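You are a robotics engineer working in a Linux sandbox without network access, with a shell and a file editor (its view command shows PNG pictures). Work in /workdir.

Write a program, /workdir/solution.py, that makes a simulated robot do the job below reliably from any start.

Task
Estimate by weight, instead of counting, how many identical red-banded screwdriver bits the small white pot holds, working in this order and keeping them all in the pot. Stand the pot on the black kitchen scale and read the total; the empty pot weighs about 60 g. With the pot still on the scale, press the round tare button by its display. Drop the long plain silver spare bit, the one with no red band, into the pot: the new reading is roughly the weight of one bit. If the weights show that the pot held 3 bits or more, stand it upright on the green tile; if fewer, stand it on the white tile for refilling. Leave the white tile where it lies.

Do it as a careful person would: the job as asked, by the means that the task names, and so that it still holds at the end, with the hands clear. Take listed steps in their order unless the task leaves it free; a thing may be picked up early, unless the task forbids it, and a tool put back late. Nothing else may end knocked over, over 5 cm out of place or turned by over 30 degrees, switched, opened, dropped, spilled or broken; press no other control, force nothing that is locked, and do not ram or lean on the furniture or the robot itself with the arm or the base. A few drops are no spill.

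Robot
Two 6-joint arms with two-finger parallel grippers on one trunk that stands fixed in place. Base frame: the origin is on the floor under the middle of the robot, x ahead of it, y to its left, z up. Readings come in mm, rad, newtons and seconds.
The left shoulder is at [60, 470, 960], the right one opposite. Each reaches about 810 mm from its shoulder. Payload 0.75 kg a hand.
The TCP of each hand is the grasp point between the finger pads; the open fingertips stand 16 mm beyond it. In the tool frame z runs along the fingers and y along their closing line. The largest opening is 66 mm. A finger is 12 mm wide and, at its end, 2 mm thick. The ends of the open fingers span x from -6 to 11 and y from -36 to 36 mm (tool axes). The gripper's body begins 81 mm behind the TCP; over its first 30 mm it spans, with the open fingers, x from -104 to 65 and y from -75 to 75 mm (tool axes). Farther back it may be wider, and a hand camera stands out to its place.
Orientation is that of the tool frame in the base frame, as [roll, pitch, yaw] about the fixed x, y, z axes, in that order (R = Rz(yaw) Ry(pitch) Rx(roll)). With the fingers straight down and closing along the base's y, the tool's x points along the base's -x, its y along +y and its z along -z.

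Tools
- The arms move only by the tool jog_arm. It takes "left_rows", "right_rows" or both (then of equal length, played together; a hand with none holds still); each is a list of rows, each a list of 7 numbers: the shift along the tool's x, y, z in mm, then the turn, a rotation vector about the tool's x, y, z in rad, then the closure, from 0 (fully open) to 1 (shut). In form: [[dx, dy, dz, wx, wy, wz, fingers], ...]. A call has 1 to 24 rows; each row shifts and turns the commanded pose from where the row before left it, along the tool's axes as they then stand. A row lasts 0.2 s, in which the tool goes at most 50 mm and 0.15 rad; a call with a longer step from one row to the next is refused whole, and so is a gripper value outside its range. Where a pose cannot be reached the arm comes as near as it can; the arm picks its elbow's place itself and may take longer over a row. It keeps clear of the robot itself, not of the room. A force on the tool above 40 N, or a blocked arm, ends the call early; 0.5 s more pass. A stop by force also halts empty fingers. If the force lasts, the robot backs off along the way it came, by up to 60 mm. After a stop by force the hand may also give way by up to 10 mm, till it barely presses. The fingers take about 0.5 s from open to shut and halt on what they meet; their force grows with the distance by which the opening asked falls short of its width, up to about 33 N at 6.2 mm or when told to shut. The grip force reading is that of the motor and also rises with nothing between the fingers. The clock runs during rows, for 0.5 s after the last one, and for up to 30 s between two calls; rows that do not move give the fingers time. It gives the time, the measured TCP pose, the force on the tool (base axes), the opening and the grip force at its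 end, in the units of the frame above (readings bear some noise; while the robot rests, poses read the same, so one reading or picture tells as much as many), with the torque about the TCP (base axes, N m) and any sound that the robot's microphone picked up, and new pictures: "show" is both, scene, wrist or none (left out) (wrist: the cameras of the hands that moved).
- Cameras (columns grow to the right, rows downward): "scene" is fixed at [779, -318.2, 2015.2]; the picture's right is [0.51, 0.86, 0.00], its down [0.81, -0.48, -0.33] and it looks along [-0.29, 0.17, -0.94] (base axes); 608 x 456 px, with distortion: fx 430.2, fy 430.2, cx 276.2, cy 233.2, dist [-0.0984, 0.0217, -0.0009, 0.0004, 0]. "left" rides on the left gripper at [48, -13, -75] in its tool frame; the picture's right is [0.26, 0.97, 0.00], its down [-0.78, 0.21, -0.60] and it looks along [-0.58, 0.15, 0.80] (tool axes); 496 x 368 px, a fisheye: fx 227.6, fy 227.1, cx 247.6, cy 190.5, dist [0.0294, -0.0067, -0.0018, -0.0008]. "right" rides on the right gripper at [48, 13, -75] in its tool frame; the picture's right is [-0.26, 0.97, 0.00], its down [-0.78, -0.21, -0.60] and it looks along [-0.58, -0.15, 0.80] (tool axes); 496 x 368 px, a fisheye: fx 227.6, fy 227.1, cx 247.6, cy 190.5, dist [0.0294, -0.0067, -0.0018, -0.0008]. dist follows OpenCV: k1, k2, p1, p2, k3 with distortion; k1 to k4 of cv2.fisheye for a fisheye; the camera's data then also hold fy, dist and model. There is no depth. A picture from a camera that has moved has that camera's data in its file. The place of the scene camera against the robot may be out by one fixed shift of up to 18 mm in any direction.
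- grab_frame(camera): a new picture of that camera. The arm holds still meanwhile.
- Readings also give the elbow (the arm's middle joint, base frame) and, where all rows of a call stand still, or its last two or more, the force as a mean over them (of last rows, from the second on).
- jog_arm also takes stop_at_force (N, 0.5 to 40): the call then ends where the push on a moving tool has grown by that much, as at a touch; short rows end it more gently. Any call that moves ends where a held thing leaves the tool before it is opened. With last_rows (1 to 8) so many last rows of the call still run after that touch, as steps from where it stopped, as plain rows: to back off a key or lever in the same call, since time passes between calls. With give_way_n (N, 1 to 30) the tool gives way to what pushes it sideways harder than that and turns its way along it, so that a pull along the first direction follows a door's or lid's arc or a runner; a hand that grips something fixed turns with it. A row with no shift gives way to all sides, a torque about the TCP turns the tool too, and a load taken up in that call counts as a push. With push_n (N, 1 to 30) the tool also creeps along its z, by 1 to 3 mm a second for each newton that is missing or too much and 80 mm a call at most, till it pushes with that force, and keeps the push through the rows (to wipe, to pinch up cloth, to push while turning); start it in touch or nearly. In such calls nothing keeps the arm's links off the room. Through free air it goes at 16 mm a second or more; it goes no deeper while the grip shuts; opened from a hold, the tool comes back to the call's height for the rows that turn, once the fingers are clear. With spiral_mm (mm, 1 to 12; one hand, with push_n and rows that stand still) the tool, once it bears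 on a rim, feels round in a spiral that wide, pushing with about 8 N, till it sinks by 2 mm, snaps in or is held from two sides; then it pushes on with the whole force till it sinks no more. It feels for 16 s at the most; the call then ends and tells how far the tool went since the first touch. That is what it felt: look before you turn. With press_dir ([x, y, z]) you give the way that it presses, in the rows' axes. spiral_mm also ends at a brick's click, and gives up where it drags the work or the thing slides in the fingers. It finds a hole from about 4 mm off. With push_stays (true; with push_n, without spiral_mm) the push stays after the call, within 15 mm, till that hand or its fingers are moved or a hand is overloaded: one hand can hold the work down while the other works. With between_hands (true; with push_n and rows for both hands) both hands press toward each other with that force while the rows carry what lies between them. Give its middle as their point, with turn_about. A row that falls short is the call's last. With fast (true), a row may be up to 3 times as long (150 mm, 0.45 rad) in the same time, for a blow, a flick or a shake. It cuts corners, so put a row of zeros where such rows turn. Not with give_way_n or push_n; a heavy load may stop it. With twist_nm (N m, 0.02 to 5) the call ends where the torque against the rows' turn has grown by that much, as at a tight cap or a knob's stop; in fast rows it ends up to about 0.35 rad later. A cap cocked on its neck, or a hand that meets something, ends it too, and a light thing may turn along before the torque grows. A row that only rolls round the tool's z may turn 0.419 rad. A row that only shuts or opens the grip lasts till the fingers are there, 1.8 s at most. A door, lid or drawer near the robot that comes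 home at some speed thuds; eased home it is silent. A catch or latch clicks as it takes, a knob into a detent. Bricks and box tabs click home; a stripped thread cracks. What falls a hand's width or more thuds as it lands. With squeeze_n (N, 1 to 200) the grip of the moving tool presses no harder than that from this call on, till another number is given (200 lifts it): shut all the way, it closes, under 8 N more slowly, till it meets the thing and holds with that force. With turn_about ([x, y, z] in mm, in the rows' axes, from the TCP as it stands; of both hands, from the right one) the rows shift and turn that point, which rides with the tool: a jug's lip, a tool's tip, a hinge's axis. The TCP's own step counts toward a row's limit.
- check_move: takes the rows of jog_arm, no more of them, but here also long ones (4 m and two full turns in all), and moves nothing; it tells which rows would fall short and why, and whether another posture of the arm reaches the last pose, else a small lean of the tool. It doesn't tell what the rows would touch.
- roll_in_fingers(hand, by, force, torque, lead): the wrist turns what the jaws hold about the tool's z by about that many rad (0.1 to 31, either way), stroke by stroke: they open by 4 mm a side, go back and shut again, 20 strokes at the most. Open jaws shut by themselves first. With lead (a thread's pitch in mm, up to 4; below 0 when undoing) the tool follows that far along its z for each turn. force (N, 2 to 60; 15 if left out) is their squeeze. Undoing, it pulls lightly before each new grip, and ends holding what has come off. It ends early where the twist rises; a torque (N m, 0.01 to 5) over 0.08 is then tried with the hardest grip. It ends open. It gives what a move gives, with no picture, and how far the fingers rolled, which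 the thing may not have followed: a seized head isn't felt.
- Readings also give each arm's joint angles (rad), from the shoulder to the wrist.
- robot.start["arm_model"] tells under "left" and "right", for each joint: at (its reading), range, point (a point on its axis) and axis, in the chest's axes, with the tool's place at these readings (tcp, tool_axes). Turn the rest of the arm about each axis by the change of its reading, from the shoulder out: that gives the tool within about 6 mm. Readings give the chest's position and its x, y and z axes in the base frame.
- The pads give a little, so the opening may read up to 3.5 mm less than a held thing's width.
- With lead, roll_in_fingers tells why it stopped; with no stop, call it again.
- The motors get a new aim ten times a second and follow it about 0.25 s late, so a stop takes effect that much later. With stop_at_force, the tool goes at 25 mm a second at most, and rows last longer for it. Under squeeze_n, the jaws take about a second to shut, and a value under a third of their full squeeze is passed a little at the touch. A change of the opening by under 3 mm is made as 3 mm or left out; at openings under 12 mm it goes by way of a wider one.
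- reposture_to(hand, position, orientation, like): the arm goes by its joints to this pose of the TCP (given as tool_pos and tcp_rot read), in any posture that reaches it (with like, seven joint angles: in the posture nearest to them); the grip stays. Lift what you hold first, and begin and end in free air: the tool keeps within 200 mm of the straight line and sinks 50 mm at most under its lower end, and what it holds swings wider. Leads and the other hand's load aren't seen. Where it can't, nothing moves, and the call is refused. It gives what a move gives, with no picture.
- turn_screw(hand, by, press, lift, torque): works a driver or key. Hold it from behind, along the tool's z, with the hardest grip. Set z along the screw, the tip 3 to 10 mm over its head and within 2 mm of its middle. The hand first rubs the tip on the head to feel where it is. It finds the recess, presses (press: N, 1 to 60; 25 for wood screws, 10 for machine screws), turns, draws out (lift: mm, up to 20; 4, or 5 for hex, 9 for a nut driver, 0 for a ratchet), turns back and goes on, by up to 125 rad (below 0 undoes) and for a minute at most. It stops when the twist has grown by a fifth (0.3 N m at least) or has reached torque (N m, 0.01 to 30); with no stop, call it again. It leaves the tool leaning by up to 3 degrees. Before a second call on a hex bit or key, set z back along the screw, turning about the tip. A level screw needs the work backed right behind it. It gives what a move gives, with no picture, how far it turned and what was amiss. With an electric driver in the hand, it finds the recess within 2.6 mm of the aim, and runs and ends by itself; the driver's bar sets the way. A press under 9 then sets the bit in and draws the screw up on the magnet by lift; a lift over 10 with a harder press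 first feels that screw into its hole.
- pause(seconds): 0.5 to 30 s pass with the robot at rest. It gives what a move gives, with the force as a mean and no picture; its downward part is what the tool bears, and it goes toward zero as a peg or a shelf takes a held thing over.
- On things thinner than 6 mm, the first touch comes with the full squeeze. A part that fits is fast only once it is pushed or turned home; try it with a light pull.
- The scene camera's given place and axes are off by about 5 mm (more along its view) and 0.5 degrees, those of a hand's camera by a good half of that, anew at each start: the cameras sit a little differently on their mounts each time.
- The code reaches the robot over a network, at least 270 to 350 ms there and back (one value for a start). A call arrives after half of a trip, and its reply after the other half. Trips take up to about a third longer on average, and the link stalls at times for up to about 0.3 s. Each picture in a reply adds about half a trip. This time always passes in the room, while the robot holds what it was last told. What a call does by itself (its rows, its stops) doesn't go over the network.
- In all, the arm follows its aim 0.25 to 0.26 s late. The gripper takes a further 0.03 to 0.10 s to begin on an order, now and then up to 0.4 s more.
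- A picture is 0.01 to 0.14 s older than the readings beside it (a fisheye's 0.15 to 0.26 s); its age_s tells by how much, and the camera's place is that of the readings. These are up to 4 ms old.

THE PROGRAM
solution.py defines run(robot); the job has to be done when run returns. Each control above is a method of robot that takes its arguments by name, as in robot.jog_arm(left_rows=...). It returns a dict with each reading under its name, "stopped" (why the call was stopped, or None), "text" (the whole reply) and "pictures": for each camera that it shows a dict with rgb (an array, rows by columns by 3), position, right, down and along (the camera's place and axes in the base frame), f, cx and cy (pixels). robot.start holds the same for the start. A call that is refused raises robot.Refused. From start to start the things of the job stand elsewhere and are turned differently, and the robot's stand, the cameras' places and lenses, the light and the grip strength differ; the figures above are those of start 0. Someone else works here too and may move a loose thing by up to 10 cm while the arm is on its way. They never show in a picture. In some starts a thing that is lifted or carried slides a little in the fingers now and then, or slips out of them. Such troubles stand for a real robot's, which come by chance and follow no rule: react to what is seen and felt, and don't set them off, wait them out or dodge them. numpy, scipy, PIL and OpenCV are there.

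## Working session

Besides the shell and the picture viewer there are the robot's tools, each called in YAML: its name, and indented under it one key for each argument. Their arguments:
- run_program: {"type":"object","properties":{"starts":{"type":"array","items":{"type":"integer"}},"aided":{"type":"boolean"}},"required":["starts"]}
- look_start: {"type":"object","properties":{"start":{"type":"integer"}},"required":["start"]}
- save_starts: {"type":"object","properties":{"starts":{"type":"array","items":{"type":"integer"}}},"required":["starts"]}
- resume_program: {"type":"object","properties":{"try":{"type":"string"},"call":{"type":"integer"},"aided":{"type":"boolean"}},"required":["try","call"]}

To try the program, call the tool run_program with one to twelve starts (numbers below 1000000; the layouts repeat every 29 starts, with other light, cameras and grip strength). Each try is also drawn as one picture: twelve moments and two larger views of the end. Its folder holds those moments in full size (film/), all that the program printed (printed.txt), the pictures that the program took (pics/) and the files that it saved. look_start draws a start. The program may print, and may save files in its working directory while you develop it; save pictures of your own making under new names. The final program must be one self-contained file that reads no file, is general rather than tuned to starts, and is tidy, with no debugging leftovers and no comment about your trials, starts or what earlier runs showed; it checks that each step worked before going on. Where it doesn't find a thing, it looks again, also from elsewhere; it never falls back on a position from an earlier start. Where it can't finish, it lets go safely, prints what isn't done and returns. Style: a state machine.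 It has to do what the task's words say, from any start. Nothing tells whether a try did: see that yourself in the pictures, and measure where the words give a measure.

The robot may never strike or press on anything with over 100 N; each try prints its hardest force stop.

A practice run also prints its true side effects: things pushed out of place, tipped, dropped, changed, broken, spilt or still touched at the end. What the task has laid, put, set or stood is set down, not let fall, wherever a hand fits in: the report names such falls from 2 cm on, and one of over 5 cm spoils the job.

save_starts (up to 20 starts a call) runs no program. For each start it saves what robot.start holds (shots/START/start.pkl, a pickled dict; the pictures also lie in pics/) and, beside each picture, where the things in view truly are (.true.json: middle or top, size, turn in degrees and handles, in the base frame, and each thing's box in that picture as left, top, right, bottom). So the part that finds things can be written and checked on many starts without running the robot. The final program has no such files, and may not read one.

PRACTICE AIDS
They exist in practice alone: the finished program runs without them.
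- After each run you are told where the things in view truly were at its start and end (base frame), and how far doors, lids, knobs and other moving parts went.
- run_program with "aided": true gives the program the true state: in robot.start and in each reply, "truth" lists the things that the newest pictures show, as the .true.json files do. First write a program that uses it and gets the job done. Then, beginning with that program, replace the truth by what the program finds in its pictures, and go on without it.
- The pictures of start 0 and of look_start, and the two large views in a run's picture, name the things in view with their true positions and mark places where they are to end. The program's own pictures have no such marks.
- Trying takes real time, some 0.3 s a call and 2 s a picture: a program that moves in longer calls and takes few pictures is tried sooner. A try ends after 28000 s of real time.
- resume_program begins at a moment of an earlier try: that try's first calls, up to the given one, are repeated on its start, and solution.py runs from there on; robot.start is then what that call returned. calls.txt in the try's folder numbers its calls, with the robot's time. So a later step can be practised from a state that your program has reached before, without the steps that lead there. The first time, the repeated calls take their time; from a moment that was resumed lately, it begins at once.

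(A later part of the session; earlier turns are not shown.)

run_program:
  starts: [0,7,15,6,9,11]
  aided: true

```text
start 0: the program ran to its end; ended at 388 s after 212 calls; force stops 0; side effects: none; picture: runs/017_start0/film.png
truly, at the start (base frame, mm): glue pot middle [608.0, -70.0, 885.0], turned -51.0 degrees; kitchen scale pan top [620.0, 115.0, 878.0], turned 180.0 degrees; kitchen scale tare button middle [565.0, 219.0, 879.0], slid to -0.0 (shut 0.0, open 2.0); long driver bit middle [532.0, -221.0, 863.0], turned 104.0 degrees; green subway tile middle [632.0, 408.0, 864.0], turned 65.0 degrees; white subway tile middle [624.0, -375.0, 864.0], turned -8.0 degrees; kitchen scale middle [620.0, 133.0, 869.0], turned 180.0 degrees; driver bit middle [597.0, -73.0, 873.0], turned -51.0 degrees; driver bit middle [605.0, -66.0, 873.0], turned -51.0 degrees; driver bit middle [614.0, -60.0, 873.0], turned -51.0 degrees
truly, at the end (base frame, mm): glue pot middle [636.0, 407.0, 893.0], turned 5.0 degrees; kitchen scale pan top [620.0, 115.0, 878.0], turned 180.0 degrees; kitchen scale tare button middle [565.0, 219.0, 879.0], slid to -0.0 (shut 0.0, open 2.0); long driver bit middle [640.0, 404.0, 881.0], turned 171.0 degrees; green subway tile middle [632.0, 408.0, 864.0], turned 65.0 degrees; white subway tile middle [624.0, -375.0, 864.0], turned -8.0 degrees; driver bit middle [627.0, 416.0, 881.0], turned 5.0 degrees; driver bit middle [632.0, 410.0, 875.0], turned 6.0 degrees; driver bit middle [631.0, 394.0, 881.0], turned 1.0 degrees; driver bit middle [630.0, 401.0, 875.0], turned 6.0 degrees
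truly, parts that move: kitchen scale tare button slides from 0 (shut) to 2 (open) mm: -0 at the start, -0 to 2 on the way, -0 at the end; trim bench middle drawer slides from 0 (shut) to 360 (open) mm: 0 at the start, 0 to 0 on the way, 0 at the end; trim bench right drawer slides from 0 (shut) to 360 (open) mm: 0 at the start, 0 to 0 on the way, 0 at the end; trim bench left drawer slides from 0 (shut) to 360 (open) mm: 0 at the start, 0 to 0 on the way, 0 at the end
[101] The pot with its bits weighs 126 g.
[146] Setback while trying to drop the spare bit into the pot: the bit is not where it was expected.
[265] One bit weighs 11 g, so the pot held about 6 bits.
[295] Setback while trying to stand the pot on its tile: the pot is sliding out of the fingers.
[308] Setback while trying to stand the pot on its tile: the pot is not where it was expected.
[318] Setback while trying to stand the pot on its tile: the pot is not where it was expected.
[382] The pot stands on the green tile.
[388] Done.

start 7: the program ran to its end; ended at 293 s after 157 calls; force stops 0; side effects: none; picture: runs/017_start7/film.png
truly, at the start (base frame, mm): glue pot middle [567.0, -33.0, 885.0], turned 179.0 degrees; kitchen scale pan top [620.0, 114.0, 878.0], turned 180.0 degrees; kitchen scale tare button middle [565.0, 218.0, 879.0], slid to -0.0 (shut 0.0, open 2.0); long driver bit middle [536.0, -185.0, 863.0], turned -143.0 degrees; green subway tile middle [622.0, 335.0, 864.0], turned 95.0 degrees; white subway tile middle [686.0, -412.0, 864.0], turned 71.0 degrees; kitchen scale middle [620.0, 132.0, 869.0], turned 180.0 degrees; driver bit middle [572.0, -22.0, 873.0], turned 179.0 degrees; driver bit middle [572.0, -33.0, 873.0], turned 179.0 degrees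; driver bit middle [571.0, -44.0, 873.0], turned 179.0 degrees
truly, at the end (base frame, mm): glue pot middle [624.0, 334.0, 893.0], turned -150.0 degrees; kitchen scale pan top [620.0, 114.0, 878.0], turned -180.0 degrees; kitchen scale tare button middle [565.0, 218.0, 879.0], slid to -0.0 (shut 0.0, open 2.0); long driver bit middle [632.0, 345.0, 884.0], turned 144.0 degrees; green subway tile middle [622.0, 335.0, 864.0], turned 95.0 degrees; white subway tile middle [686.0, -412.0, 864.0], turned 71.0 degrees; patched panel middle [620.0, 630.0, 869.0], turned -90.0 degrees; driver bit middle [616.0, 348.0, 875.0], turned -142.0 degrees
truly, parts that move: kitchen scale tare button slides from 0 (shut) to 2 (open) mm: -0 at the start, -0 to 2 on the way, -0 at the end; trim bench middle drawer slides from 0 (shut) to 360 (open) mm: 0 at the start, 0 to 0 on the way, 0 at the end; trim bench right drawer slides from 0 (shut) to 360 (open) mm: 0 at the start, 0 to 0 on the way, 0 at the end; trim bench left drawer slides from 0 (shut) to 360 (open) mm: 0 at the start, 0 to 0 on the way, 0 at the end
[73] The pot with its bits weighs 126 g.
[131] Setback while trying to drop the spare bit into the pot: the fingers missed the bit.
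[250] One bit weighs 11 g, so the pot held about 6 bits.
[287] The pot stands on the green tile.
[293] Done.

start 15: the program ran to its end; ended at 266 s after 141 calls; force stops 0; side effects: none; picture: runs/017_start15/film.png
truly, at the start (base frame, mm): glue pot middle [621.0, -247.0, 885.0], turned 174.0 degrees; kitchen scale pan top [620.0, -97.0, 878.0], turned 180.0 degrees; kitchen scale tare button middle [565.0, 7.0, 879.0], slid to -0.0 (shut 0.0, open 2.0); long driver bit middle [509.0, -289.0, 863.0], turned 83.0 degrees; green subway tile middle [568.0, 145.0, 864.0], turned 95.0 degrees; white subway tile middle [619.0, -398.0, 864.0], turned 124.0 degrees; driver bit middle [624.0, -259.0, 873.0], turned 174.0 degrees; driver bit middle [625.0, -248.0, 873.0], turned 174.0 degrees; driver bit middle [627.0, -237.0, 873.0], turned 174.0 degrees; kitchen scale middle [620.0, -79.0, 869.0], turned 180.0 degrees
truly, at the end (base frame, mm): glue pot middle [567.0, 145.0, 893.0], turned -136.0 degrees; kitchen scale pan top [616.0, -88.0, 878.0], turned 176.0 degrees; kitchen scale tare button middle [568.0, 19.0, 879.0], slid to -0.0 (shut 0.0, open 2.0); long driver bit middle [572.0, 147.0, 881.0], turned 59.0 degrees; green subway tile middle [568.0, 145.0, 864.0], turned 95.0 degrees; white subway tile middle [619.0, -398.0, 864.0], turned 124.0 degrees; patched panel middle [620.0, 430.0, 869.0], turned -90.0 degrees
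truly, parts that move: kitchen scale tare button slides from 0 (shut) to 2 (open) mm: -0 at the start, -0 to 2 on the way, -0 at the end; trim bench middle drawer slides from 0 (shut) to 360 (open) mm: 0 at the start, 0 to 0 on the way, 0 at the end; trim bench right drawer slides from 0 (shut) to 360 (open) mm: 0 at the start, 0 to 0 on the way, 0 at the end; trim bench left drawer slides from 0 (shut) to 360 (open) mm: 0 at the start, 0 to 0 on the way, 0 at the end
[75] The pot with its bits weighs 126 g.
[175] One bit weighs 11 g, so the pot held about 6 bits.
[259] The pot stands on the green tile.
[266] Done.

start 6: the program ran to its end; ended at 287 s after 149 calls; force stops 1, the hardest at 40 N; side effects: none; picture: runs/017_start6/film.png
truly, at the start (base frame, mm): glue pot middle [692.0, -239.0, 885.0], turned -101.0 degrees; kitchen scale pan top [620.0, -83.0, 878.0], turned -180.0 degrees; kitchen scale tare button middle [565.0, 21.0, 879.0], slid to -0.0 (shut 0.0, open 2.0); long driver bit middle [534.0, -274.0, 863.0], turned -76.0 degrees; green subway tile middle [681.0, 160.0, 864.0], turned 75.0 degrees; white subway tile middle [601.0, -433.0, 864.0], turned 91.0 degrees; kitchen scale middle [620.0, -65.0, 869.0], turned -180.0 degrees
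truly, at the end (base frame, mm): glue pot middle [681.0, 158.0, 893.0], turned -55.0 degrees; kitchen scale pan top [619.0, -82.0, 878.0], turned 180.0 degrees; kitchen scale tare button middle [565.0, 23.0, 879.0], slid to -0.0 (shut 0.0, open 2.0); long driver bit middle [680.0, 157.0, 887.0], turned -128.0 degrees; green subway tile middle [681.0, 160.0, 864.0], turned 75.0 degrees; white subway tile middle [601.0, -433.0, 864.0], turned 91.0 degrees; patched panel middle [620.0, 430.0, 869.0], turned -90.0 degrees
truly, parts that move: kitchen scale tare button slides from 0 (shut) to 2 (open) mm: -0 at the start, -0 to 2 on the way, -0 at the end; trim bench middle drawer slides from 0 (shut) to 360 (open) mm: 0 at the start, 0 to 0 on the way, 0 at the end; trim bench right drawer slides from 0 (shut) to 360 (open) mm: 0 at the start, 0 to 0 on the way, 0 at the end; trim bench left drawer slides from 0 (shut) to 360 (open) mm: 0 at the start, 0 to 0 on the way, 0 at the end
[80] The pot with its bits weighs 126 g.
[189] One bit weighs 11 g, so the pot held about 6 bits.
[259] STOP left stopped in row 3 (left hand): the force on the tool passed its limit at 40 N (the readings are from after the stop); the commanded pose is now the measured one el 0.81 w 5.5 [26.8, -25.5, -2.0]
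[280] The pot stands on the green tile.
[287] Done.

start 9: the program ran to its end; ended at 295 s after 157 calls; force stops 7, the hardest at 40 N; side effects: none; picture: runs/017_start9/film.png
truly, at the start (base frame, mm): glue pot middle [681.0, -244.0, 885.0], turned 2.0 degrees; kitchen scale pan top [620.0, -98.0, 878.0], turned 180.0 degrees; kitchen scale tare button middle [565.0, 6.0, 879.0], slid to -0.0 (shut 0.0, open 2.0); long driver bit middle [522.0, -278.0, 863.0], turned 26.0 degrees; green subway tile middle [665.0, 279.0, 864.0], turned 59.0 degrees; white subway tile middle [621.0, -547.0, 864.0], turned 156.0 degrees; kitchen scale middle [620.0, -80.0, 869.0], turned 180.0 degrees
truly, at the end (base frame, mm): glue pot middle [668.0, 278.0, 893.0], turned 46.0 degrees; kitchen scale pan top [620.0, -98.0, 878.0], turned 180.0 degrees; kitchen scale tare button middle [565.0, 6.0, 879.0], slid to -0.0 (shut 0.0, open 2.0); long driver bit middle [670.0, 278.0, 881.0], turned 51.0 degrees; green subway tile middle [665.0, 279.0, 864.0], turned 59.0 degrees; white subway tile middle [621.0, -547.0, 864.0], turned 156.0 degrees; patched panel middle [620.0, 530.0, 869.0], turned -90.0 degrees
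truly, parts that move: kitchen scale tare button slides from 0 (shut) to 2 (open) mm: -0 at the start, -0 to 2 on the way, -0 at the end; trim bench middle drawer slides from 0 (shut) to 360 (open) mm: 0 at the start, 0 to 0 on the way, 0 at the end; trim bench right drawer slides from 0 (shut) to 360 (open) mm: 0 at the start, 0 to 0 on the way, 0 at the end; trim bench left drawer slides from 0 (shut) to 360 (open) mm: 0 at the start, 0 to 0 on the way, 0 at the end
[69] The pot with its bits weighs 126 g.
[119] Setback while trying to drop the spare bit into the pot: the bit is not where it was expected.
[196] One bit weighs 11 g, so the pot held about 6 bits.
[226] STOP right stopped in row 3 (right hand): the force on the tool passed its limit at 40 N (the readings are from after the stop); the commanded pose is now the measured one el 0.57 w 6.6 [8.2, 7.3, -6.2]
[230] STOP right stopped in row 2 (right hand): the force on the tool passed its limit at 40 N (the readings are from after the stop); the commanded pose is now the measured one el 0.57 w 41.6 [-6.0, -6.8, -1.4]
[234] STOP right stopped in row 3 (right hand): the force on the tool passed its limit at 40 N (the readings are from after the stop); the commanded pose is now the measured one el 0.64 w 41.6 [26.8, 28.4, -1.7]
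[236] STOP right stopped in row 2 (right hand): the force on the tool passed its limit at 40 N (the readings are from after the stop); the commanded pose is now the measured one el 0.67 w 41.6 [25.6, 30.9, -0.3]
[238] STOP right stopped in row 2 (right hand): the force on the tool passed its limit at 40 N (the readings are from after the stop); the commanded pose is now the measured one el 0.68 w 41.6 [24.3, 26.7, -0.9]
[241] STOP right stopped in row 2 (right hand): the force on the tool passed its limit at 40 N (the readings are from after the stop); the commanded pose is now the measured one el 0.70 w 41.6 [21.7, 24.5, -2.4]
[241] Setback while trying to stand the pot on its tile: the right arm was stopped in row 2 (right hand): the force on the tool passed its limit at 40 N (the readings are from after the stop); the commanded pose is now the measured one.
[289] The pot stands on the green tile.
[295] Done.

start 11: the program ran to its end; ended at 223 s after 125 calls; force stops 0; side effects: none; picture: runs/017_start11/film.png
truly, at the start (base frame, mm): glue pot middle [633.0, -319.0, 885.0], turned 55.0 degrees; kitchen scale pan top [620.0, -137.0, 878.0], turned -180.0 degrees; kitchen scale tare button middle [565.0, -33.0, 879.0], slid to -0.0 (shut 0.0, open 2.0); long driver bit middle [521.0, -347.0, 863.0], turned 24.0 degrees; green subway tile middle [642.0, 162.0, 864.0], turned -176.0 degrees; white subway tile middle [597.0, -476.0, 864.0], turned 85.0 degrees; kitchen scale middle [620.0, -119.0, 869.0], turned -180.0 degrees
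truly, at the end (base frame, mm): glue pot middle [644.0, 161.0, 893.0], turned 91.0 degrees; kitchen scale pan top [620.0, -137.0, 878.0], turned 180.0 degrees; kitchen scale tare button middle [565.0, -33.0, 879.0], slid to -0.0 (shut 0.0, open 2.0); long driver bit middle [636.0, 161.0, 887.0], turned 36.0 degrees; green subway tile middle [642.0, 162.0, 864.0], turned -176.0 degrees; white subway tile middle [597.0, -476.0, 864.0], turned 85.0 degrees; patched panel middle [620.0, 530.0, 869.0], turned -90.0 degrees
truly, parts that move: kitchen scale tare button slides from 0 (shut) to 2 (open) mm: -0 at the start, -0 to 2 on the way, -0 at the end; trim bench middle drawer slides from 0 (shut) to 360 (open) mm: 0 at the start, 0 to 0 on the way, 0 at the end; trim bench right drawer slides from 0 (shut) to 360 (open) mm: 0 at the start, 0 to 0 on the way, 0 at the end; trim bench left drawer slides from 0 (shut) to 360 (open) mm: 0 at the start, 0 to 0 on the way, 0 at the end
[59] The pot with its bits weighs 126 g.
[130] One bit weighs 11 g, so the pot held about 6 bits.
[216] The pot stands on the green tile.
[223] Done.
```

```bash
cd /workdir && awk '/\[75\]/,/\[175\]/' runs/017_start15/detail.txt | cut -c1-170
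```

```text
[75] The pot with its bits weighs 126 g.
      #39 l move [529.1  28.4 949.5] err [-0.2  0.3 -0.6] el 1.16 tilt 37 F 21 w 66.1
  FIT 15 press_button scale sup 0.86 0.69 step [-0.5  0.8 -0.2] cam [ 0.3 -0.2  0. ] true [-5.5 -7.2  5.3] tilt 0
      #42 l move [555.1   4.6 923.4] err [-0.1  0.5  0.1] el 0.94 tilt 37 F 27 w 0.0
      #43 l move [555.1   4.6 910.4] err [0.5 0.6 1.1] el 0.96 tilt 37 F 6 w 0.0
      #44 l lower_to_touch [555.1   4.6 904.4] err [1.2 0.2 1.4] el 0.97 tilt 37 F 9 w 0.0
NOTE ['heard: click']
      #45 l lower_to_touch [555.1   4.6 901.4] err [0.9 0.1 2.7] el 0.97 tilt 37 F 9 w 0.0
      #46 l lower_to_touch [555.1   4.6 898.4] err [0.8 0.2 4.9] el 0.97 tilt 37 F 8 w 0.0
      #47 l lower_to_touch [555.1   4.6 895.4] err [ 1.8 -0.6  7.9] el 0.97 tilt 37 F 14 w 0.0
      #48 l move [528.8  29.4 949.3] err [ 1.  -0.2 -0.5] el 1.17 tilt 37 F 27 w 0.0
      #49 l move [585.2  25.3 944.2] err [-0.3  0.3 -1.2] el 0.99 tilt 43 F 28 w 66.1
  FIT 16 read_scale scale sup 0.89 0.83 step [ 0.7 -0.2 -0. ] cam [ 0.3 -0.  -0. ] true [-4.8 -7.3  5.3] tilt 0
  OCR 0.78 1.16 7
      #51 l move [568.2  15.6 949. ] err [-0.4 -0.1  0.7] el 0.99 tilt 46 F 25 w 66.1
  FIT 17 read_scale scale sup 0.95 0.66 step [-2.9 -3.5 -0.7] cam [ 0.2 -0.2  0.1] true [ -8.4 -10.7   4.6] tilt 0
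  OCR 0.90 3.65 0
      #53 l move [592.   43.7 949. ] err [ 1.  -1.   0.7] el 0.97 tilt 46 F 28 w 66.1
  FIT 18 read_scale scale sup 0.91 0.82 step [ 3.5  3.3 -1.3] cam [ 0.  -0.3 -0.1] true [-2.  -3.9  4. ] tilt 0
  OCR 0.97 3.90 0
      #55 l move [573.2  79.5 990. ] err [ 0.8 -0.8 -0.1] el 1.16 tilt 46 F 26 w 66.1
      #56 l move [ 300.1  540.  1119.8] err [-0.6 -2.8  0.2] el 1.75 tilt 0 F 6 w 66.1
      #57 r move [ 502.7 -290.8  950.7] err [ 0.9 -0.3  0.5] el 1.52 tilt 10 F 7 w 66.1
  FIT 19 grip_bit bit sup 0.53 0.93 step [3.  1.5 0. ] cam [0. 0. 0.] true [0.2 1.2 1. ] tilt 1
      #59 r move [ 509.7 -284.1  951. ] err [1.1 1.2 0.5] el 1.27 tilt 0 F 7 w 66.1
  FIT 20 grip_bit bit sup 0.56 0.92 step [2.2 1.5 0. ] cam [0. 0. 0.] true [2.5 2.7 1. ] tilt 1
      #61 r move [ 512.  -282.6  911. ] err [0.2 0.3 0.6] el 1.34 tilt 0 F 8 w 66.1
  FIT 21 grip_bit bit sup 0.43 0.94 step [0.2 1.  0. ] cam [0. 0. 0.] true [2.7 3.7 1. ] tilt 1
      #64 r move [ 512.2 -281.6  886. ] err [-0.6 -1.  -0.1] el 1.39 tilt 0 F 5 w 22.1
      #65 r lower_to_touch [ 512.2 -281.6  879. ] err [ 0.4 -0.4  0. ] el 1.39 tilt 0 F 6 w 22.1
      #66 r lower_to_touch [ 512.2 -281.6  876. ] err [-0.1 -0.6  0.6] el 1.40 tilt 0 F 8 w 22.1
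      #67 r lower_to_touch [ 512.2 -281.6  873. ] err [-0.  -0.6  3.5] el 1.40 tilt 0 F 12 w 22.3
      #68 r lower_to_touch [ 512.2 -281.6  870. ] err [ 0.3 -0.7  6.4] el 1.40 tilt 0 F 16 w 22.9
      #73 r move [617.5 -98.5 967.9] err [0.6 1.8 3.7] el 0.86 tilt 37 F 23 w 5.0
  FIT 22 drop_bit pot sup 0.95 0.80 step [ 7.7 -0.4 -3.5] cam [-0.5  0.3 -0. ] true [ 5.1 -2.3 -1.1] tilt 0
      #75 r move [624.6 -99.2 965.2] err [ 1.6 -0.9 -1.4] el 0.91 tilt 40 F 32 w 5.0
      #76 r move [624.6 -99.2 938.2] err [-0.4  1.  -2.2] el 0.99 tilt 40 F 7 w 5.0
      #78 r move [624.6 -99.2 965.2] err [ 0.9 -0.5 -0.7] el 0.92 tilt 40 F 9 w 13.0
      #80 r move [ 609.7 -110.   990. ] err [ 0.3 -1.2 -2.4] el 1.03 tilt 40 F 30 w 27.0
      #81 r move [ 300.1 -540.  1119.8] err [-0.6 -1.1 -0.7] el 1.73 tilt 0 F 14 w 66.1
      #82 l move [585.2  25.3 944.2] err [ 0.2 -0.1  0.4] el 0.98 tilt 43 F 27 w 66.1
  FIT 23 read_scale scale sup 0.91 0.82 step [ 0.9 -0.3 -0. ] cam [ 0.3 -0.1 -0. ] true [-4.6 -7.5  5.3] tilt 0
  OCR 0.70 1.23 71
      #84 l move [568.2  15.6 949. ] err [ 2.1  1.6 -0.2] el 0.99 tilt 46 F 26 w 66.1
  FIT 24 read_scale scale sup 0.91 0.64 step [-3.2 -3.6 -0.7] cam [ 0.2 -0.2  0.2] true [ -8.7 -10.8   4.6] tilt 0
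  OCR 0.92 3.66 11
      #86 l move [592.   43.7 949. ] err [ 1.1 -0.   0.7] el 0.97 tilt 46 F 27 w 66.1
  FIT 25 read_scale scale sup 0.90 0.81 step [ 3.4  3.1 -1.6] cam [ 0.1 -0.2 -0.1] true [-2.1 -4.1  3.8] tilt 0
  OCR 0.96 4.90 11
[175] One bit weighs 11 g, so the pot held about 6 bits.
```

```bash
cd /workdir && awk '/\[196\]/,/\[295\]/' runs/017_start9/detail.txt | cut -c1-170
```

```text
[196] One bit weighs 11 g, so the pot held about 6 bits.
      #97 l move [574.8  83.7 990. ] err [-0.9 -1.7  1.2] el 1.13 tilt 46 F 27 w 66.0
      #98 l move [ 299.9  540.3 1120. ] err [ 1.3  1.1 -0.4] el 1.72 tilt 0 F 16 w 66.0
      #99 r move [ 545.7 -120.8  980.7] err [-1.7 -1.8 -3.2] el 1.54 tilt 49 F 19 w 66.0
  FIT 29 grip_pot pot sup 0.96 1.00 step [ 1.3 -0.2 -0.5] cam [-0.9  0.5  0. ] true [ 1.5 -2.9 -0.9] tilt 0
      #101 r move [570.  -98.9 952.8] err [ 0.1 -1.4 -1.2] el 1.41 tilt 49 F 21 w 41.9
  FIT 30 grip_pot pot sup 0.86 0.91 step [0.1 0.8 0.4] cam [-0.3  0.6 -0. ] true [ 1.6 -2.1 -0.5] tilt 0
      #103 r move [596.2 -72.9 921.8] err [-0.6  0.6  0.7] el 1.22 tilt 49 F 20 w 41.9
  FIT 31 grip_pot pot sup 0.80 0.76 step [-0.1  0.3  0.3] cam [ 0.3  0.6 -0. ] true [ 1.5 -1.8 -0.2] tilt 0
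  FIT 32 grip_pot pot sup 0.81 0.76 step [0.4 0.1 0.8] cam [0. 0. 0.] true [ 2.  -2.   0.3] tilt 0
      #106 r move [595.9 -71.  939.1] err [ 1.4  0.4 -4.4] el 1.19 tilt 49 F 11 w 6.6
  FIT 33 bring_pot pot sup 0.64 0.63 step [-3.6  1.6  0.4] cam [-1.   3.9  1.5] true [ 0.9 -2.1  1. ] tilt 2
      #108 r move [519.   91.5 938.7] err [0.7 1.5 0.2] el 0.51 tilt 46 F 38 w 6.6
  FIT 34 bring_pot pot sup 0.83 0.63 step [ 0.2 -0.1 -0.3] cam [-0.1  0.1 -0.1] true [ 1.9 -1.4  1.8] tilt 1
  FIT 35 carry_pot scale sup 0.98 0.31 step [ 1.7  2.8 -0.8] cam [-0.3 -0.5 -0.6] true [-2.3 -2.6  0.4] tilt 0
      #111 r move [521.   94.6 913.2] err [-0.4  0.2  1.2] el 0.53 tilt 46 F 8 w 6.6
[226] STOP right stopped in row 3 (right hand): the force on the tool passed its limit at 40 N (the readings are from after the stop); the commanded pose is now the measu
      #113 r lower_to_touch [521.   94.6 907.2] err [-2.1  0.7 -0.5] el 0.57 tilt 46 F 13 w 6.6
[230] STOP right stopped in row 2 (right hand): the force on the tool passed its limit at 40 N (the readings are from after the stop); the commanded pose is now the measu
[234] STOP right stopped in row 3 (right hand): the force on the tool passed its limit at 40 N (the readings are from after the stop); the commanded pose is now the measu
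      #119 r move [499.6  65.4 942.5] err [ 14.3  26.5 -32.2] el 0.64 tilt 46 F 39 w 41.6
[236] STOP right stopped in row 2 (right hand): the force on the tool passed its limit at 40 N (the readings are from after the stop); the commanded pose is now the measu
      #121 r move [499.6  65.4 942.5] err [ 13.4  25.  -24.2] el 0.67 tilt 46 F 40 w 41.6
[238] STOP right stopped in row 2 (right hand): the force on the tool passed its limit at 40 N (the readings are from after the stop); the commanded pose is now the measu
      #123 r move [499.6  65.4 942.5] err [ 13.   24.4 -14.6] el 0.68 tilt 47 F 36 w 41.6
[241] STOP right stopped in row 2 (right hand): the force on the tool passed its limit at 40 N (the readings are from after the stop); the commanded pose is now the measu
      #125 r move [499.6  65.4 942.5] err [ 12.4  22.9 -16.5] el 0.70 tilt 47 F 33 w 41.6
[241] Setback while trying to stand the pot on its tile: the right arm was stopped in row 2 (right hand): the force on the tool passed its limit at 40 N (the readings are
      #127 r move [478.4  29.  990. ] err [1.7 1.9 1. ] el 1.14 tilt 47 F 26 w 55.4
      #128 r move [ 299.9 -539.7 1120. ] err [ 1.   0.7 -1.4] el 1.72 tilt 0 F 16 w 65.3
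      #129 l move [ 608.4  269.2 1005.9] err [ 1.6  0.5 -5.6] el 1.10 tilt 25 F 23 w 66.0
  FIT 36 carry_pot green tile sup 1.00 1.00 step [ -3.1 -11.2   0.9] cam [0.2 0.1 0.2] true [-0.4 -3.5  1.5] tilt 0
      #131 l move [488.5  79.6 990.5] err [ 1.3  0.4 -1.5] el 1.17 tilt 25 F 21 w 66.0
  FIT 37 grip_pot pot sup 0.97 1.00 step [-6.3 -3.7 -0.7] cam [0.7 1.1 0.1] true [-3.4 -4.3  1.6] tilt 0
      #133 l move [495.3  64.1 952. ] err [-0.8 -2.8  0.5] el 1.16 tilt 25 F 22 w 41.9
  FIT 38 grip_pot pot sup 0.98 0.88 step [ 0.9  0.  -0.3] cam [0.7 1.3 0. ] true [-2.6 -4.2  1.3] tilt 0
      #135 l move [511.1  49.8 908.3] err [-2.3 -3.3  3.1] el 1.12 tilt 26 F 23 w 41.9
      #136 l reach [511.1  49.8 908.3] err [2.3 0.2 0.5] el 1.10 tilt 26 F 22 w 41.9
  FIT 39 grip_pot pot sup 0.85 0.84 step [ 1.5 -0.2  0.1] cam [0.3 1.1 0. ] true [-1.1 -4.4  1.4] tilt 0
      #139 l move [513.8  50.4 941.3] err [ 0.7  1.9 -2.9] el 1.03 tilt 25 F 12 w 2.3
  FIT 40 bring_pot pot sup 0.85 0.57 step [ 0.5 -0.4  1.3] cam [0.5 2.1 0.6] true [-2.8 -3.9  1.8] tilt 1
      #141 l move [644.9 244.5 940. ] err [ 1.6 -0.5 -4.6] el 0.90 tilt 23 F 21 w 2.3
  FIT 41 bring_pot pot sup 0.75 0.57 step [0.  0.5 0.6] cam [ 0.1 -0.9 -0.2] true [ 0.5 -3.   5.3] tilt 2
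  FIT 42 carry_pot green tile sup 0.95 0.67 step [-0.1  1.1 -0. ] cam [0.4 0.1 0. ] true [-0.5 -2.3  1.4] tilt 0
      #144 l move [645.2 244.9 923.9] err [-0.7 -3.6 -6.1] el 0.96 tilt 24 F 33 w 2.3
      #145 l reach [645.2 244.9 923.9] err [-0.3  0.  -4.8] el 0.97 tilt 24 F 28 w 2.3
      #146 l lower_to_touch [645.2 244.9 917.9] err [-0.2  0.  -0.5] el 0.99 tilt 24 F 32 w 2.3
      #147 l lower_to_touch [645.2 244.9 914.9] err [ 0.5 -0.1  2.5] el 0.99 tilt 25 F 29 w 2.3
      #148 l lower_to_touch [645.2 244.9 911.9] err [ 1.9 -0.2  4.5] el 1.00 tilt 25 F 25 w 2.3
      #149 l lower_to_touch [645.2 244.9 908.9] err [ 2.2 -0.1  7.6] el 1.00 tilt 25 F 15 w 2.3
      #152 l move [628.  253.6 953.2] err [-0.9 -2.8 -7.7] el 1.05 tilt 24 F 29 w 42.2
      #153 l move [610.9 258.8 986.7] err [-1.6 -3.  -5.9] el 1.08 tilt 23 F 27 w 66.0
  FIT 43 carry_pot pot sup 0.77 0.91 step [-2.6 -1.1  0. ] cam [0.1 0.7 0. ] true [-2.5 -4.   3.1] tilt 0
  FIT 44 carry_pot pot sup 0.77 0.91 step [ 0.3 -1.4 -0. ] cam [0. 0. 0.] slant 2 true [ 0.4 -4.3  3. ] tilt 0
  FIT 45 refresh green tile sup 0.98 0.66 step [ 0.1 -1.1  0.2] cam [0.3 0.1 0. ] true [-0.3 -3.5  1.6] tilt 0
[289] The pot stands on the green tile.
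      #156 l move [605.8 257.7 990. ] err [-0.9 -2.1 -4.2] el 1.08 tilt 23 F 27 w 66.0
      #157 l move [ 299.9  540.3 1120. ] err [-1.1 -0.5 -9.1] el 1.76 tilt 1 F 15 w 66.0
[295] Done.
```

```bash
cd /workdir && awk '/\[265\]/,/\[382\]/' runs/017_start0/detail.txt | cut -c1-170
```

```text
[265] One bit weighs 11 g, so the pot held about 6 bits.
      #143 l move [ 571.9  393.  1007.5] err [ 2.8 -1.6  1.3] el 1.35 tilt 22 F 23 w 65.8
  FIT 39 carry_pot green tile sup 1.00 1.00 step [ 11.2 -12.8  -3.1] cam [ 0.1 -0.1  0.1] true [ 0.7  3.8 -3.1] tilt 0
      #145 l move [ 533.6  120.5 1007.2] err [-0.6 -1.7  3.3] el 0.89 tilt 23 F 29 w 65.8
  FIT 40 grip_pot pot sup 1.00 1.00 step [-3.6  7.2 -0.4] cam [ 0.2  1.2 -0.1] true [-0.5  8.1 -1.5] tilt 0
      #147 l move [543.3 118.  968. ] err [ 1.1 -0.1  3.4] el 0.95 tilt 23 F 10 w 41.6
  FIT 41 grip_pot pot sup 0.99 0.89 step [ 1.1  0.5 -0.1] cam [ 0.2  1.4 -0. ] true [ 0.7  8.7 -1.6] tilt 0
      #149 l move [559.5 108.  923.6] err [0.8 0.6 3.4] el 0.92 tilt 23 F 27 w 41.6
      #150 l reach [559.5 108.  923.6] err [ 1.5 -1.6  1.8] el 0.92 tilt 23 F 21 w 41.6
  FIT 42 grip_pot pot sup 0.73 0.84 step [ 1.8 -0.8 -0.3] cam [-0.6  0.9  0.1] true [ 2.5  7.9 -1.9] tilt 0
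  FIT 43 grip_pot pot sup 0.75 0.84 step [ 3.  -0.4  0.2] cam [0. 0. 0.] slant 2 true [ 3.7  8.3 -1.4] tilt 0
      #153 l move [560.7 105.9 943.2] err [-0.2 -0.8 -2.3] el 0.86 tilt 23 F 11 w 2.1
  FIT 44 bring_pot pot sup 0.78 0.63 step [-0.2 -1.5  1.4] cam [0.4 0.8 1. ] true [ 2.1  8.6 -0.9] tilt 1
      #155 l move [560.4 107.9 941.8] err [0.5 1.4 0.8] el 0.86 tilt 22 F 10 w 2.1
      #156 l move [560.2 108.2 932.9] err [-0.2  0.5 -3.4] el 0.89 tilt 22 F 9 w 2.1
      #157 l lower_to_touch [560.2 108.2 926.9] err [-0.2 -0.6 -1. ] el 0.89 tilt 22 F 8 w 2.1
      #158 l lower_to_touch [560.2 108.2 923.9] err [ 1.  -1.   1.6] el 0.90 tilt 23 F 17 w 2.1
      #159 l lower_to_touch [560.2 108.2 920.9] err [ 1.1 -1.   4.4] el 0.90 tilt 23 F 32 w 2.1
      #160 l lower_to_touch [560.2 108.2 917.9] err [ 2.2 -1.8  7.2] el 0.92 tilt 24 F 21 w 2.1
[295] Setback while trying to stand the pot on its tile: the pot is sliding out of the fingers.
      #164 l move [538.3 123.  990. ] err [ 1.2 -2.7  1.7] el 0.95 tilt 24 F 16 w 56.0
      #165 l move [ 300.2  540.  1120.2] err [ 0.1 -0.2  1.4] el 1.70 tilt 1 F 15 w 66.1
  SEARCH 45 scene pot [ 587.5 -351.3  867.9] [588. 123. 878.]
      #167 r move [ 526.4 -332.9  991.3] err [-2.  -1.7  3.5] el 1.75 tilt 32 F 12 w 66.1
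  FIT 46 grip_pot pot sup 0.19 1.00 step [-5.2 -5.5  1.4] cam [0.3 0.  0.1] true [  -5.7 -479.8   -8.8] tilt 0
  FIT 47 grip_pot pot sup 0.29 1.00 step [ -6.4 -15.2   1.3] cam [0. 0. 0.] slant 13 true [  -6.9 -489.5   -8.8] tilt 0
[308] Setback while trying to stand the pot on its tile: the pot is not where it was expected.
      #169 r move [ 524.4 -334.6  994.8] err [ 0.3  0.7 -0. ] el 1.75 tilt 32 F 9 w 66.1
      #170 r move [ 300.2 -540.  1120.2] err [-2.3  0.5 -5.4] el 1.74 tilt 1 F 8 w 66.1
  SEARCH 48 scene pot [ 587.  -351.3  867.9] [588. 123. 878.]
      #172 r move [ 525.8 -333.   991.4] err [1.8 0.2 1.4] el 1.74 tilt 32 F 14 w 66.1
  FIT 49 grip_pot pot sup 0.20 1.00 step [ -7.4 -25.3   1.2] cam [ 0.6 -0.   0.3] true [  -8.4 -499.6   -8.8] tilt 0
  FIT 50 grip_pot pot sup 0.29 1.00 step [ -3.2 -12.6  -0.4] cam [0. 0. 0.] slant 21 true [  -4.2 -486.9  -10.4] tilt 0
[318] Setback while trying to stand the pot on its tile: the pot is not where it was expected.
      #174 r move [ 527.6 -332.8  992.8] err [1.5 1.7 0.9] el 1.73 tilt 32 F 15 w 66.1
      #175 r move [ 300.2 -540.  1120.2] err [-0.5 -0.9 -4. ] el 1.73 tilt 1 F 9 w 66.1
  SEARCH 51 scene pot None [588. 123. 878.]
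      #177 r move [ 566.3 -356.  1049.2] err [3.  1.8 1.2] el 0.93 tilt 11 F 28 w 66.1
  SEARCH 52 hand pot None [588. 123. 878.]
      #179 r move [ 539.6 -335.7 1049.2] err [ 1.9  0.3 -1.8] el 1.09 tilt 10 F 27 w 66.1
  SEARCH 53 hand pot None [588. 123. 878.]
      #181 r move [ 558.9 -518.  1049.2] err [1.6 1.6 0.7] el 1.07 tilt 10 F 23 w 66.1
  SEARCH 54 hand pot None [588. 123. 878.]
      #183 r move [ 577.9 -211.1 1037.3] err [ 1.7 -0.6  7.7] el 0.98 tilt 26 F 12 w 66.1
  SEARCH 55 hand pot [596.3 118.8 874.1] [588. 123. 878.]
      #185 r move [ 579.6 -211.7 1045. ] err [-0.2  1.3 -0.5] el 0.98 tilt 26 F 24 w 66.1
      #186 r move [ 300.2 -540.  1120.2] err [-2.4  0.9  1.6] el 1.72 tilt 0 F 15 w 66.1
      #187 l move [ 577.8  383.3 1002.2] err [-1.9 -2.5 -0.8] el 1.41 tilt 25 F 19 w 66.1
  FIT 56 carry_pot green tile sup 1.00 1.00 step [-0.1 -0.  -0.1] cam [-0.1  0.  -0. ] true [ 0.6  3.8 -3.3] tilt 0
      #189 l move [ 537.9  116.1 1002.4] err [1.2 1.1 3.2] el 0.96 tilt 26 F 18 w 66.1
  FIT 57 grip_pot pot sup 1.00 1.00 step [-7.7 12.2  1.6] cam [ 0.2  1.2 -0.2] true [ 0.6  7.9 -2.3] tilt 0
      #191 l move [546.3 114.9 967.3] err [ 0.2 -0.5  1.5] el 0.92 tilt 23 F 29 w 42.0
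  FIT 58 grip_pot pot sup 0.95 0.90 step [0.6 0.4 0.6] cam [ 0.3  1.3 -0. ] true [ 1.2  8.3 -1.6] tilt 0
      #193 l move [562.  104.6 923.6] err [-1.5 -1.2 -2.8] el 0.89 tilt 22 F 27 w 42.0
  FIT 59 grip_pot pot sup 0.80 0.80 step [ 1.7 -0.4 -0.2] cam [-0.3  1.   0.1] true [ 2.9  7.9 -1.8] tilt 0
      #196 l move [561.  102.3 939. ] err [-0.9 -0.8 -0.9] el 0.84 tilt 23 F 11 w 2.4
  FIT 60 bring_pot pot sup 0.80 0.59 step [-2.7 -3.1  1.6] cam [-0.   1.6  0.3] true [ 2.2  8.1 -0.3] tilt 2
      #198 l move [620.1 376.7 937.4] err [-1.5 -0.9 -3.3] el 1.22 tilt 21 F 27 w 2.4
  FIT 61 bring_pot pot sup 0.75 0.59 step [-0.3 -0.6 -0.3] cam [-0.1  0.4 -0.1] true [0.3 4.3 0.3] tilt 2
  FIT 62 carry_pot green tile sup 1.00 0.64 step [-0.9  0.6  0.7] cam [ 0.2  0.1 -0. ] true [-0.2  4.4 -2.6] tilt 0
      #201 l move [619.7 377.8 918.1] err [-2.2 -0.1 -4.4] el 1.26 tilt 20 F 6 w 2.4
      #202 l lower_to_touch [619.7 377.8 912.1] err [-1.2  0.8 -0.7] el 1.27 tilt 21 F 8 w 2.4
      #203 l lower_to_touch [619.7 377.8 909.1] err [-0.4  1.1  2.3] el 1.28 tilt 21 F 11 w 2.4
      #204 l lower_to_touch [619.7 377.8 906.1] err [ 3.  -0.3  5. ] el 1.26 tilt 22 F 11 w 2.4
      #207 l move [606.3 379.6 958.6] err [ 0.  -0.4  4. ] el 1.27 tilt 22 F 24 w 42.3
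      #208 l move [ 589.7  382.1 1004.3] err [0.7 2.7 4.4] el 1.27 tilt 23 F 9 w 66.1
  FIT 63 carry_pot pot sup 0.85 1.00 step [-1.4 -1.5  0. ] cam [-0.1  0.2  0. ] true [-0.7  3.1 -0.4] tilt 0
  FIT 64 refresh green tile sup 1.00 0.69 step [ 1.  -0.5 -0.2] cam [0.2 0.  0. ] true [ 0.8  3.9 -2.8] tilt 0
[382] The pot stands on the green tile.
```

```bash
cd /workdir && awk '/\[175\]/,/\[266\]/' runs/017_start15/detail.txt | cut -c1-170
```

```text
[175] One bit weighs 11 g, so the pot held about 6 bits.
      #88 l move [573.4  80.8 990. ] err [1.3 1.  0.6] el 1.16 tilt 46 F 25 w 66.1
      #89 l move [ 300.1  540.  1119.8] err [ 0.1 -1.   0.3] el 1.74 tilt 0 F 13 w 66.1
      #90 r move [ 560.6 -107.1  994.5] err [-1.   1.3 -0.5] el 1.20 tilt 37 F 18 w 66.1
  FIT 26 grip_pot pot sup 1.00 1.00 step [-0.3  1.3 -0.5] cam [-0.7  0.9 -0. ] true [ 4.8 -1.  -1.7] tilt 0
      #92 r move [579.4 -89.  960.5] err [ 0.4 -0.9  1.1] el 1.11 tilt 37 F 21 w 41.9
  FIT 27 grip_pot pot sup 0.97 0.90 step [ 1.3 -0.1 -0.1] cam [-0.7  0.9 -0. ] true [ 6.1 -1.  -1.7] tilt 0
      #94 r move [602.4 -69.7 922.3] err [ 0.7 -0.5 -0.9] el 0.95 tilt 37 F 27 w 41.9
  FIT 28 grip_pot pot sup 0.76 0.79 step [ 1.  -0.3  0.7] cam [-0.7  0.8 -0. ] true [ 7.  -1.3 -1.1] tilt 0
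  FIT 29 grip_pot pot sup 0.78 0.79 step [1.7 0.4 0.8] cam [0. 0. 0.] slant 1 true [ 7.8 -0.7 -1. ] tilt 0
      #97 r move [603.  -69.9 938.6] err [-0.6 -0.  -8.5] el 0.91 tilt 37 F 11 w 5.6
  FIT 30 bring_pot pot sup 0.71 0.58 step [ 1.   0.7 -0. ] cam [ 0.9  4.2 -1.3] true [ 4.9 -0.8  0.3] tilt 3
      #99 r move [539.1 -31.3 938.6] err [ 1.4 -0.9 -2.2] el 1.03 tilt 35 F 29 w 2.9
  FIT 31 bring_pot pot sup 0.92 0.68 step [  4.8   0.9 -13.8] cam [-1.5  0.1 -3.4] true [ 6.1 -2.2  0. ] tilt 1
  FIT 32 carry_pot scale sup 0.99 0.20 step [ 9.9 -0.3 -2.1] cam [-0.5 -1.7 -0.4] true [ 4.4 -7.5  3.2] tilt 0
      #102 r move [533.1 -34.5 945.4] err [-0.8 -0.6 -4.1] el 1.05 tilt 33 F 24 w 2.9
      #103 r lower_to_touch [533.1 -34.5 939.4] err [-0.  -0.4 -0.1] el 1.06 tilt 34 F 27 w 2.9
      #104 r lower_to_touch [533.1 -34.5 936.4] err [-0.2  0.1 -0.4] el 1.07 tilt 34 F 6 w 2.9
      #105 r lower_to_touch [533.1 -34.5 933.4] err [0.6 0.8 2.4] el 1.07 tilt 34 F 10 w 2.9
      #106 r lower_to_touch [533.1 -34.5 930.4] err [1.3 1.4 5. ] el 1.08 tilt 35 F 14 w 2.9
      #109 r move [515.5 -54.2 974. ] err [-0.2 -1.   1.4] el 1.20 tilt 35 F 21 w 41.9
      #110 r move [ 499.2  -75.1 1012.4] err [0.1 0.2 0.6] el 1.25 tilt 35 F 22 w 65.9
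  FIT 33 carry_pot pot sup 0.88 1.00 step [ 3.3 -2.6 -0.7] cam [-0.5  0.8  0.3] true [ 3.1  1.4 -1.3] tilt 0
  FIT 34 refresh scale sup 0.99 0.53 step [11.9  7.3 -9. ] cam [-0.5 -0.2 -1. ] true [ 6.4  0.1 -3.7] tilt 0
      #113 r move [ 499.3  -74.9 1013. ] err [-0.5 -0.5  0.3] el 1.26 tilt 35 F 20 w 65.9
      #114 r move [ 300.1 -540.  1119.8] err [-1.9  0.5 -0.3] el 1.74 tilt 0 F 13 w 65.9
      #115 l move [482.1 176.3 973.7] err [-0.5  1.3 -2.1] el 1.99 tilt 52 F 13 w 66.1
  FIT 35 carry_pot green tile sup 0.97 1.00 step [-1.2 -0.7  3.4] cam [0.2 0.5 0.1] true [-4.5  1.9  4. ] tilt 0
      #117 l move [506.3 -12.9 975.7] err [-0.2 -0.7  0.9] el 1.31 tilt 52 F 22 w 66.1
  FIT 36 grip_pot pot sup 0.82 1.00 step [-7.8 -4.4  7.9] cam [0.8 0.5 0.1] true [-4.7 -3.   6.6] tilt 0
      #119 l move [517.  -45.5 960.3] err [ 0.7 -0.5  0.2] el 1.07 tilt 50 F 26 w 41.9
  FIT 37 grip_pot pot sup 0.76 0.93 step [-0.3 -1.8  0.7] cam [0.7 0.4 0.1] true [-5.  -4.9  7.3] tilt 0
  FIT 38 grip_pot pot sup 0.75 0.93 step [ 0.4 -3.   1.2] cam [0. 0. 0.] true [-4.3 -6.   7.8] tilt 0
      #121 l move [537.3 -77.9 929.1] err [-0.4 -1.2  2.1] el 0.87 tilt 53 F 29 w 41.9
  FIT 39 grip_pot pot sup 0.76 0.76 step [-0.8 -0.   0.6] cam [ 0.8  1.1 -0. ] true [-5.8 -4.9  7.9] tilt 0
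  FIT 40 grip_pot pot sup 0.76 0.76 step [ 0.1 -0.8  0.9] cam [0. 0. 0.] slant 2 true [-4.9 -5.7  8.2] tilt 0
      #124 l move [537.1 -80.  939.6] err [-1.  -0.8 -3.5] el 0.85 tilt 52 F 12 w 7.2
  FIT 41 bring_pot pot sup 0.76 0.59 step [-2.2 -0.1  0.3] cam [ 0.3  2.4 -1.1] true [-5.3 -4.5  8.8] tilt 2
      #126 l move [541.9 119.4 939.3] err [-0.5  1.1 -4.8] el 1.67 tilt 51 F 20 w 6.7
  FIT 42 bring_pot pot sup 0.55 0.62 step [ 0.3 -0.2 -1. ] cam [1.7 1.1 0.3] true [-2.9  0.6  7.1] tilt 1
  FIT 43 carry_pot green tile sup 0.97 0.44 step [ 0.6 -1.7  0.8] cam [ 0.1  0.4 -0. ] true [-3.9  0.2  4.8] tilt 0
      #129 l move [542.  118.2 928.1] err [-2.8  0.9 -3.3] el 1.66 tilt 49 F 17 w 6.7
      #130 l lower_to_touch [542.  118.2 922.1] err [-2.2 -0.4 -1.8] el 1.66 tilt 49 F 15 w 6.7
      #131 l lower_to_touch [541.9 118.2 919.1] err [-1.7 -1.5  0.8] el 1.66 tilt 49 F 12 w 6.7
      #132 l lower_to_touch [542.  118.2 916.1] err [-0.3 -1.4  3.3] el 1.66 tilt 50 F 8 w 6.7
      #133 l lower_to_touch [542.  118.2 913.1] err [ 0.7 -1.4  5.8] el 1.66 tilt 50 F 6 w 6.7
      #136 l move [515.5 143.7 951. ] err [ 1.  -0.5  2.2] el 1.79 tilt 50 F 16 w 41.6
      #137 l move [492.  167.5 982.1] err [-0.4 -0.1  0.7] el 1.90 tilt 50 F 17 w 65.5
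  FIT 44 carry_pot pot sup 0.67 1.00 step [-3.7  2.1  1. ] cam [ 0.5  0.6 -0.1] true [-5.4  0.6  5.9] tilt 0
  FIT 45 carry_pot pot sup 0.67 1.00 step [-2.6  1.3  2. ] cam [0. 0. 0.] true [-4.2 -0.2  6.9] tilt 0
  FIT 46 refresh green tile sup 0.97 0.62 step [1.  0.1 1. ] cam [ 0.1 -0.1  0.1] true [-2.9  0.3  5.8] tilt 0
[259] The pot stands on the green tile.
      #140 l move [485.4 173.5 990. ] err [ 0.1 -1.  -0.1] el 1.92 tilt 50 F 16 w 65.5
      #141 l move [ 300.1  540.  1119.8] err [-1.6 -0.2 -4. ] el 1.76 tilt 1 F 9 w 65.5
[266] Done.
```

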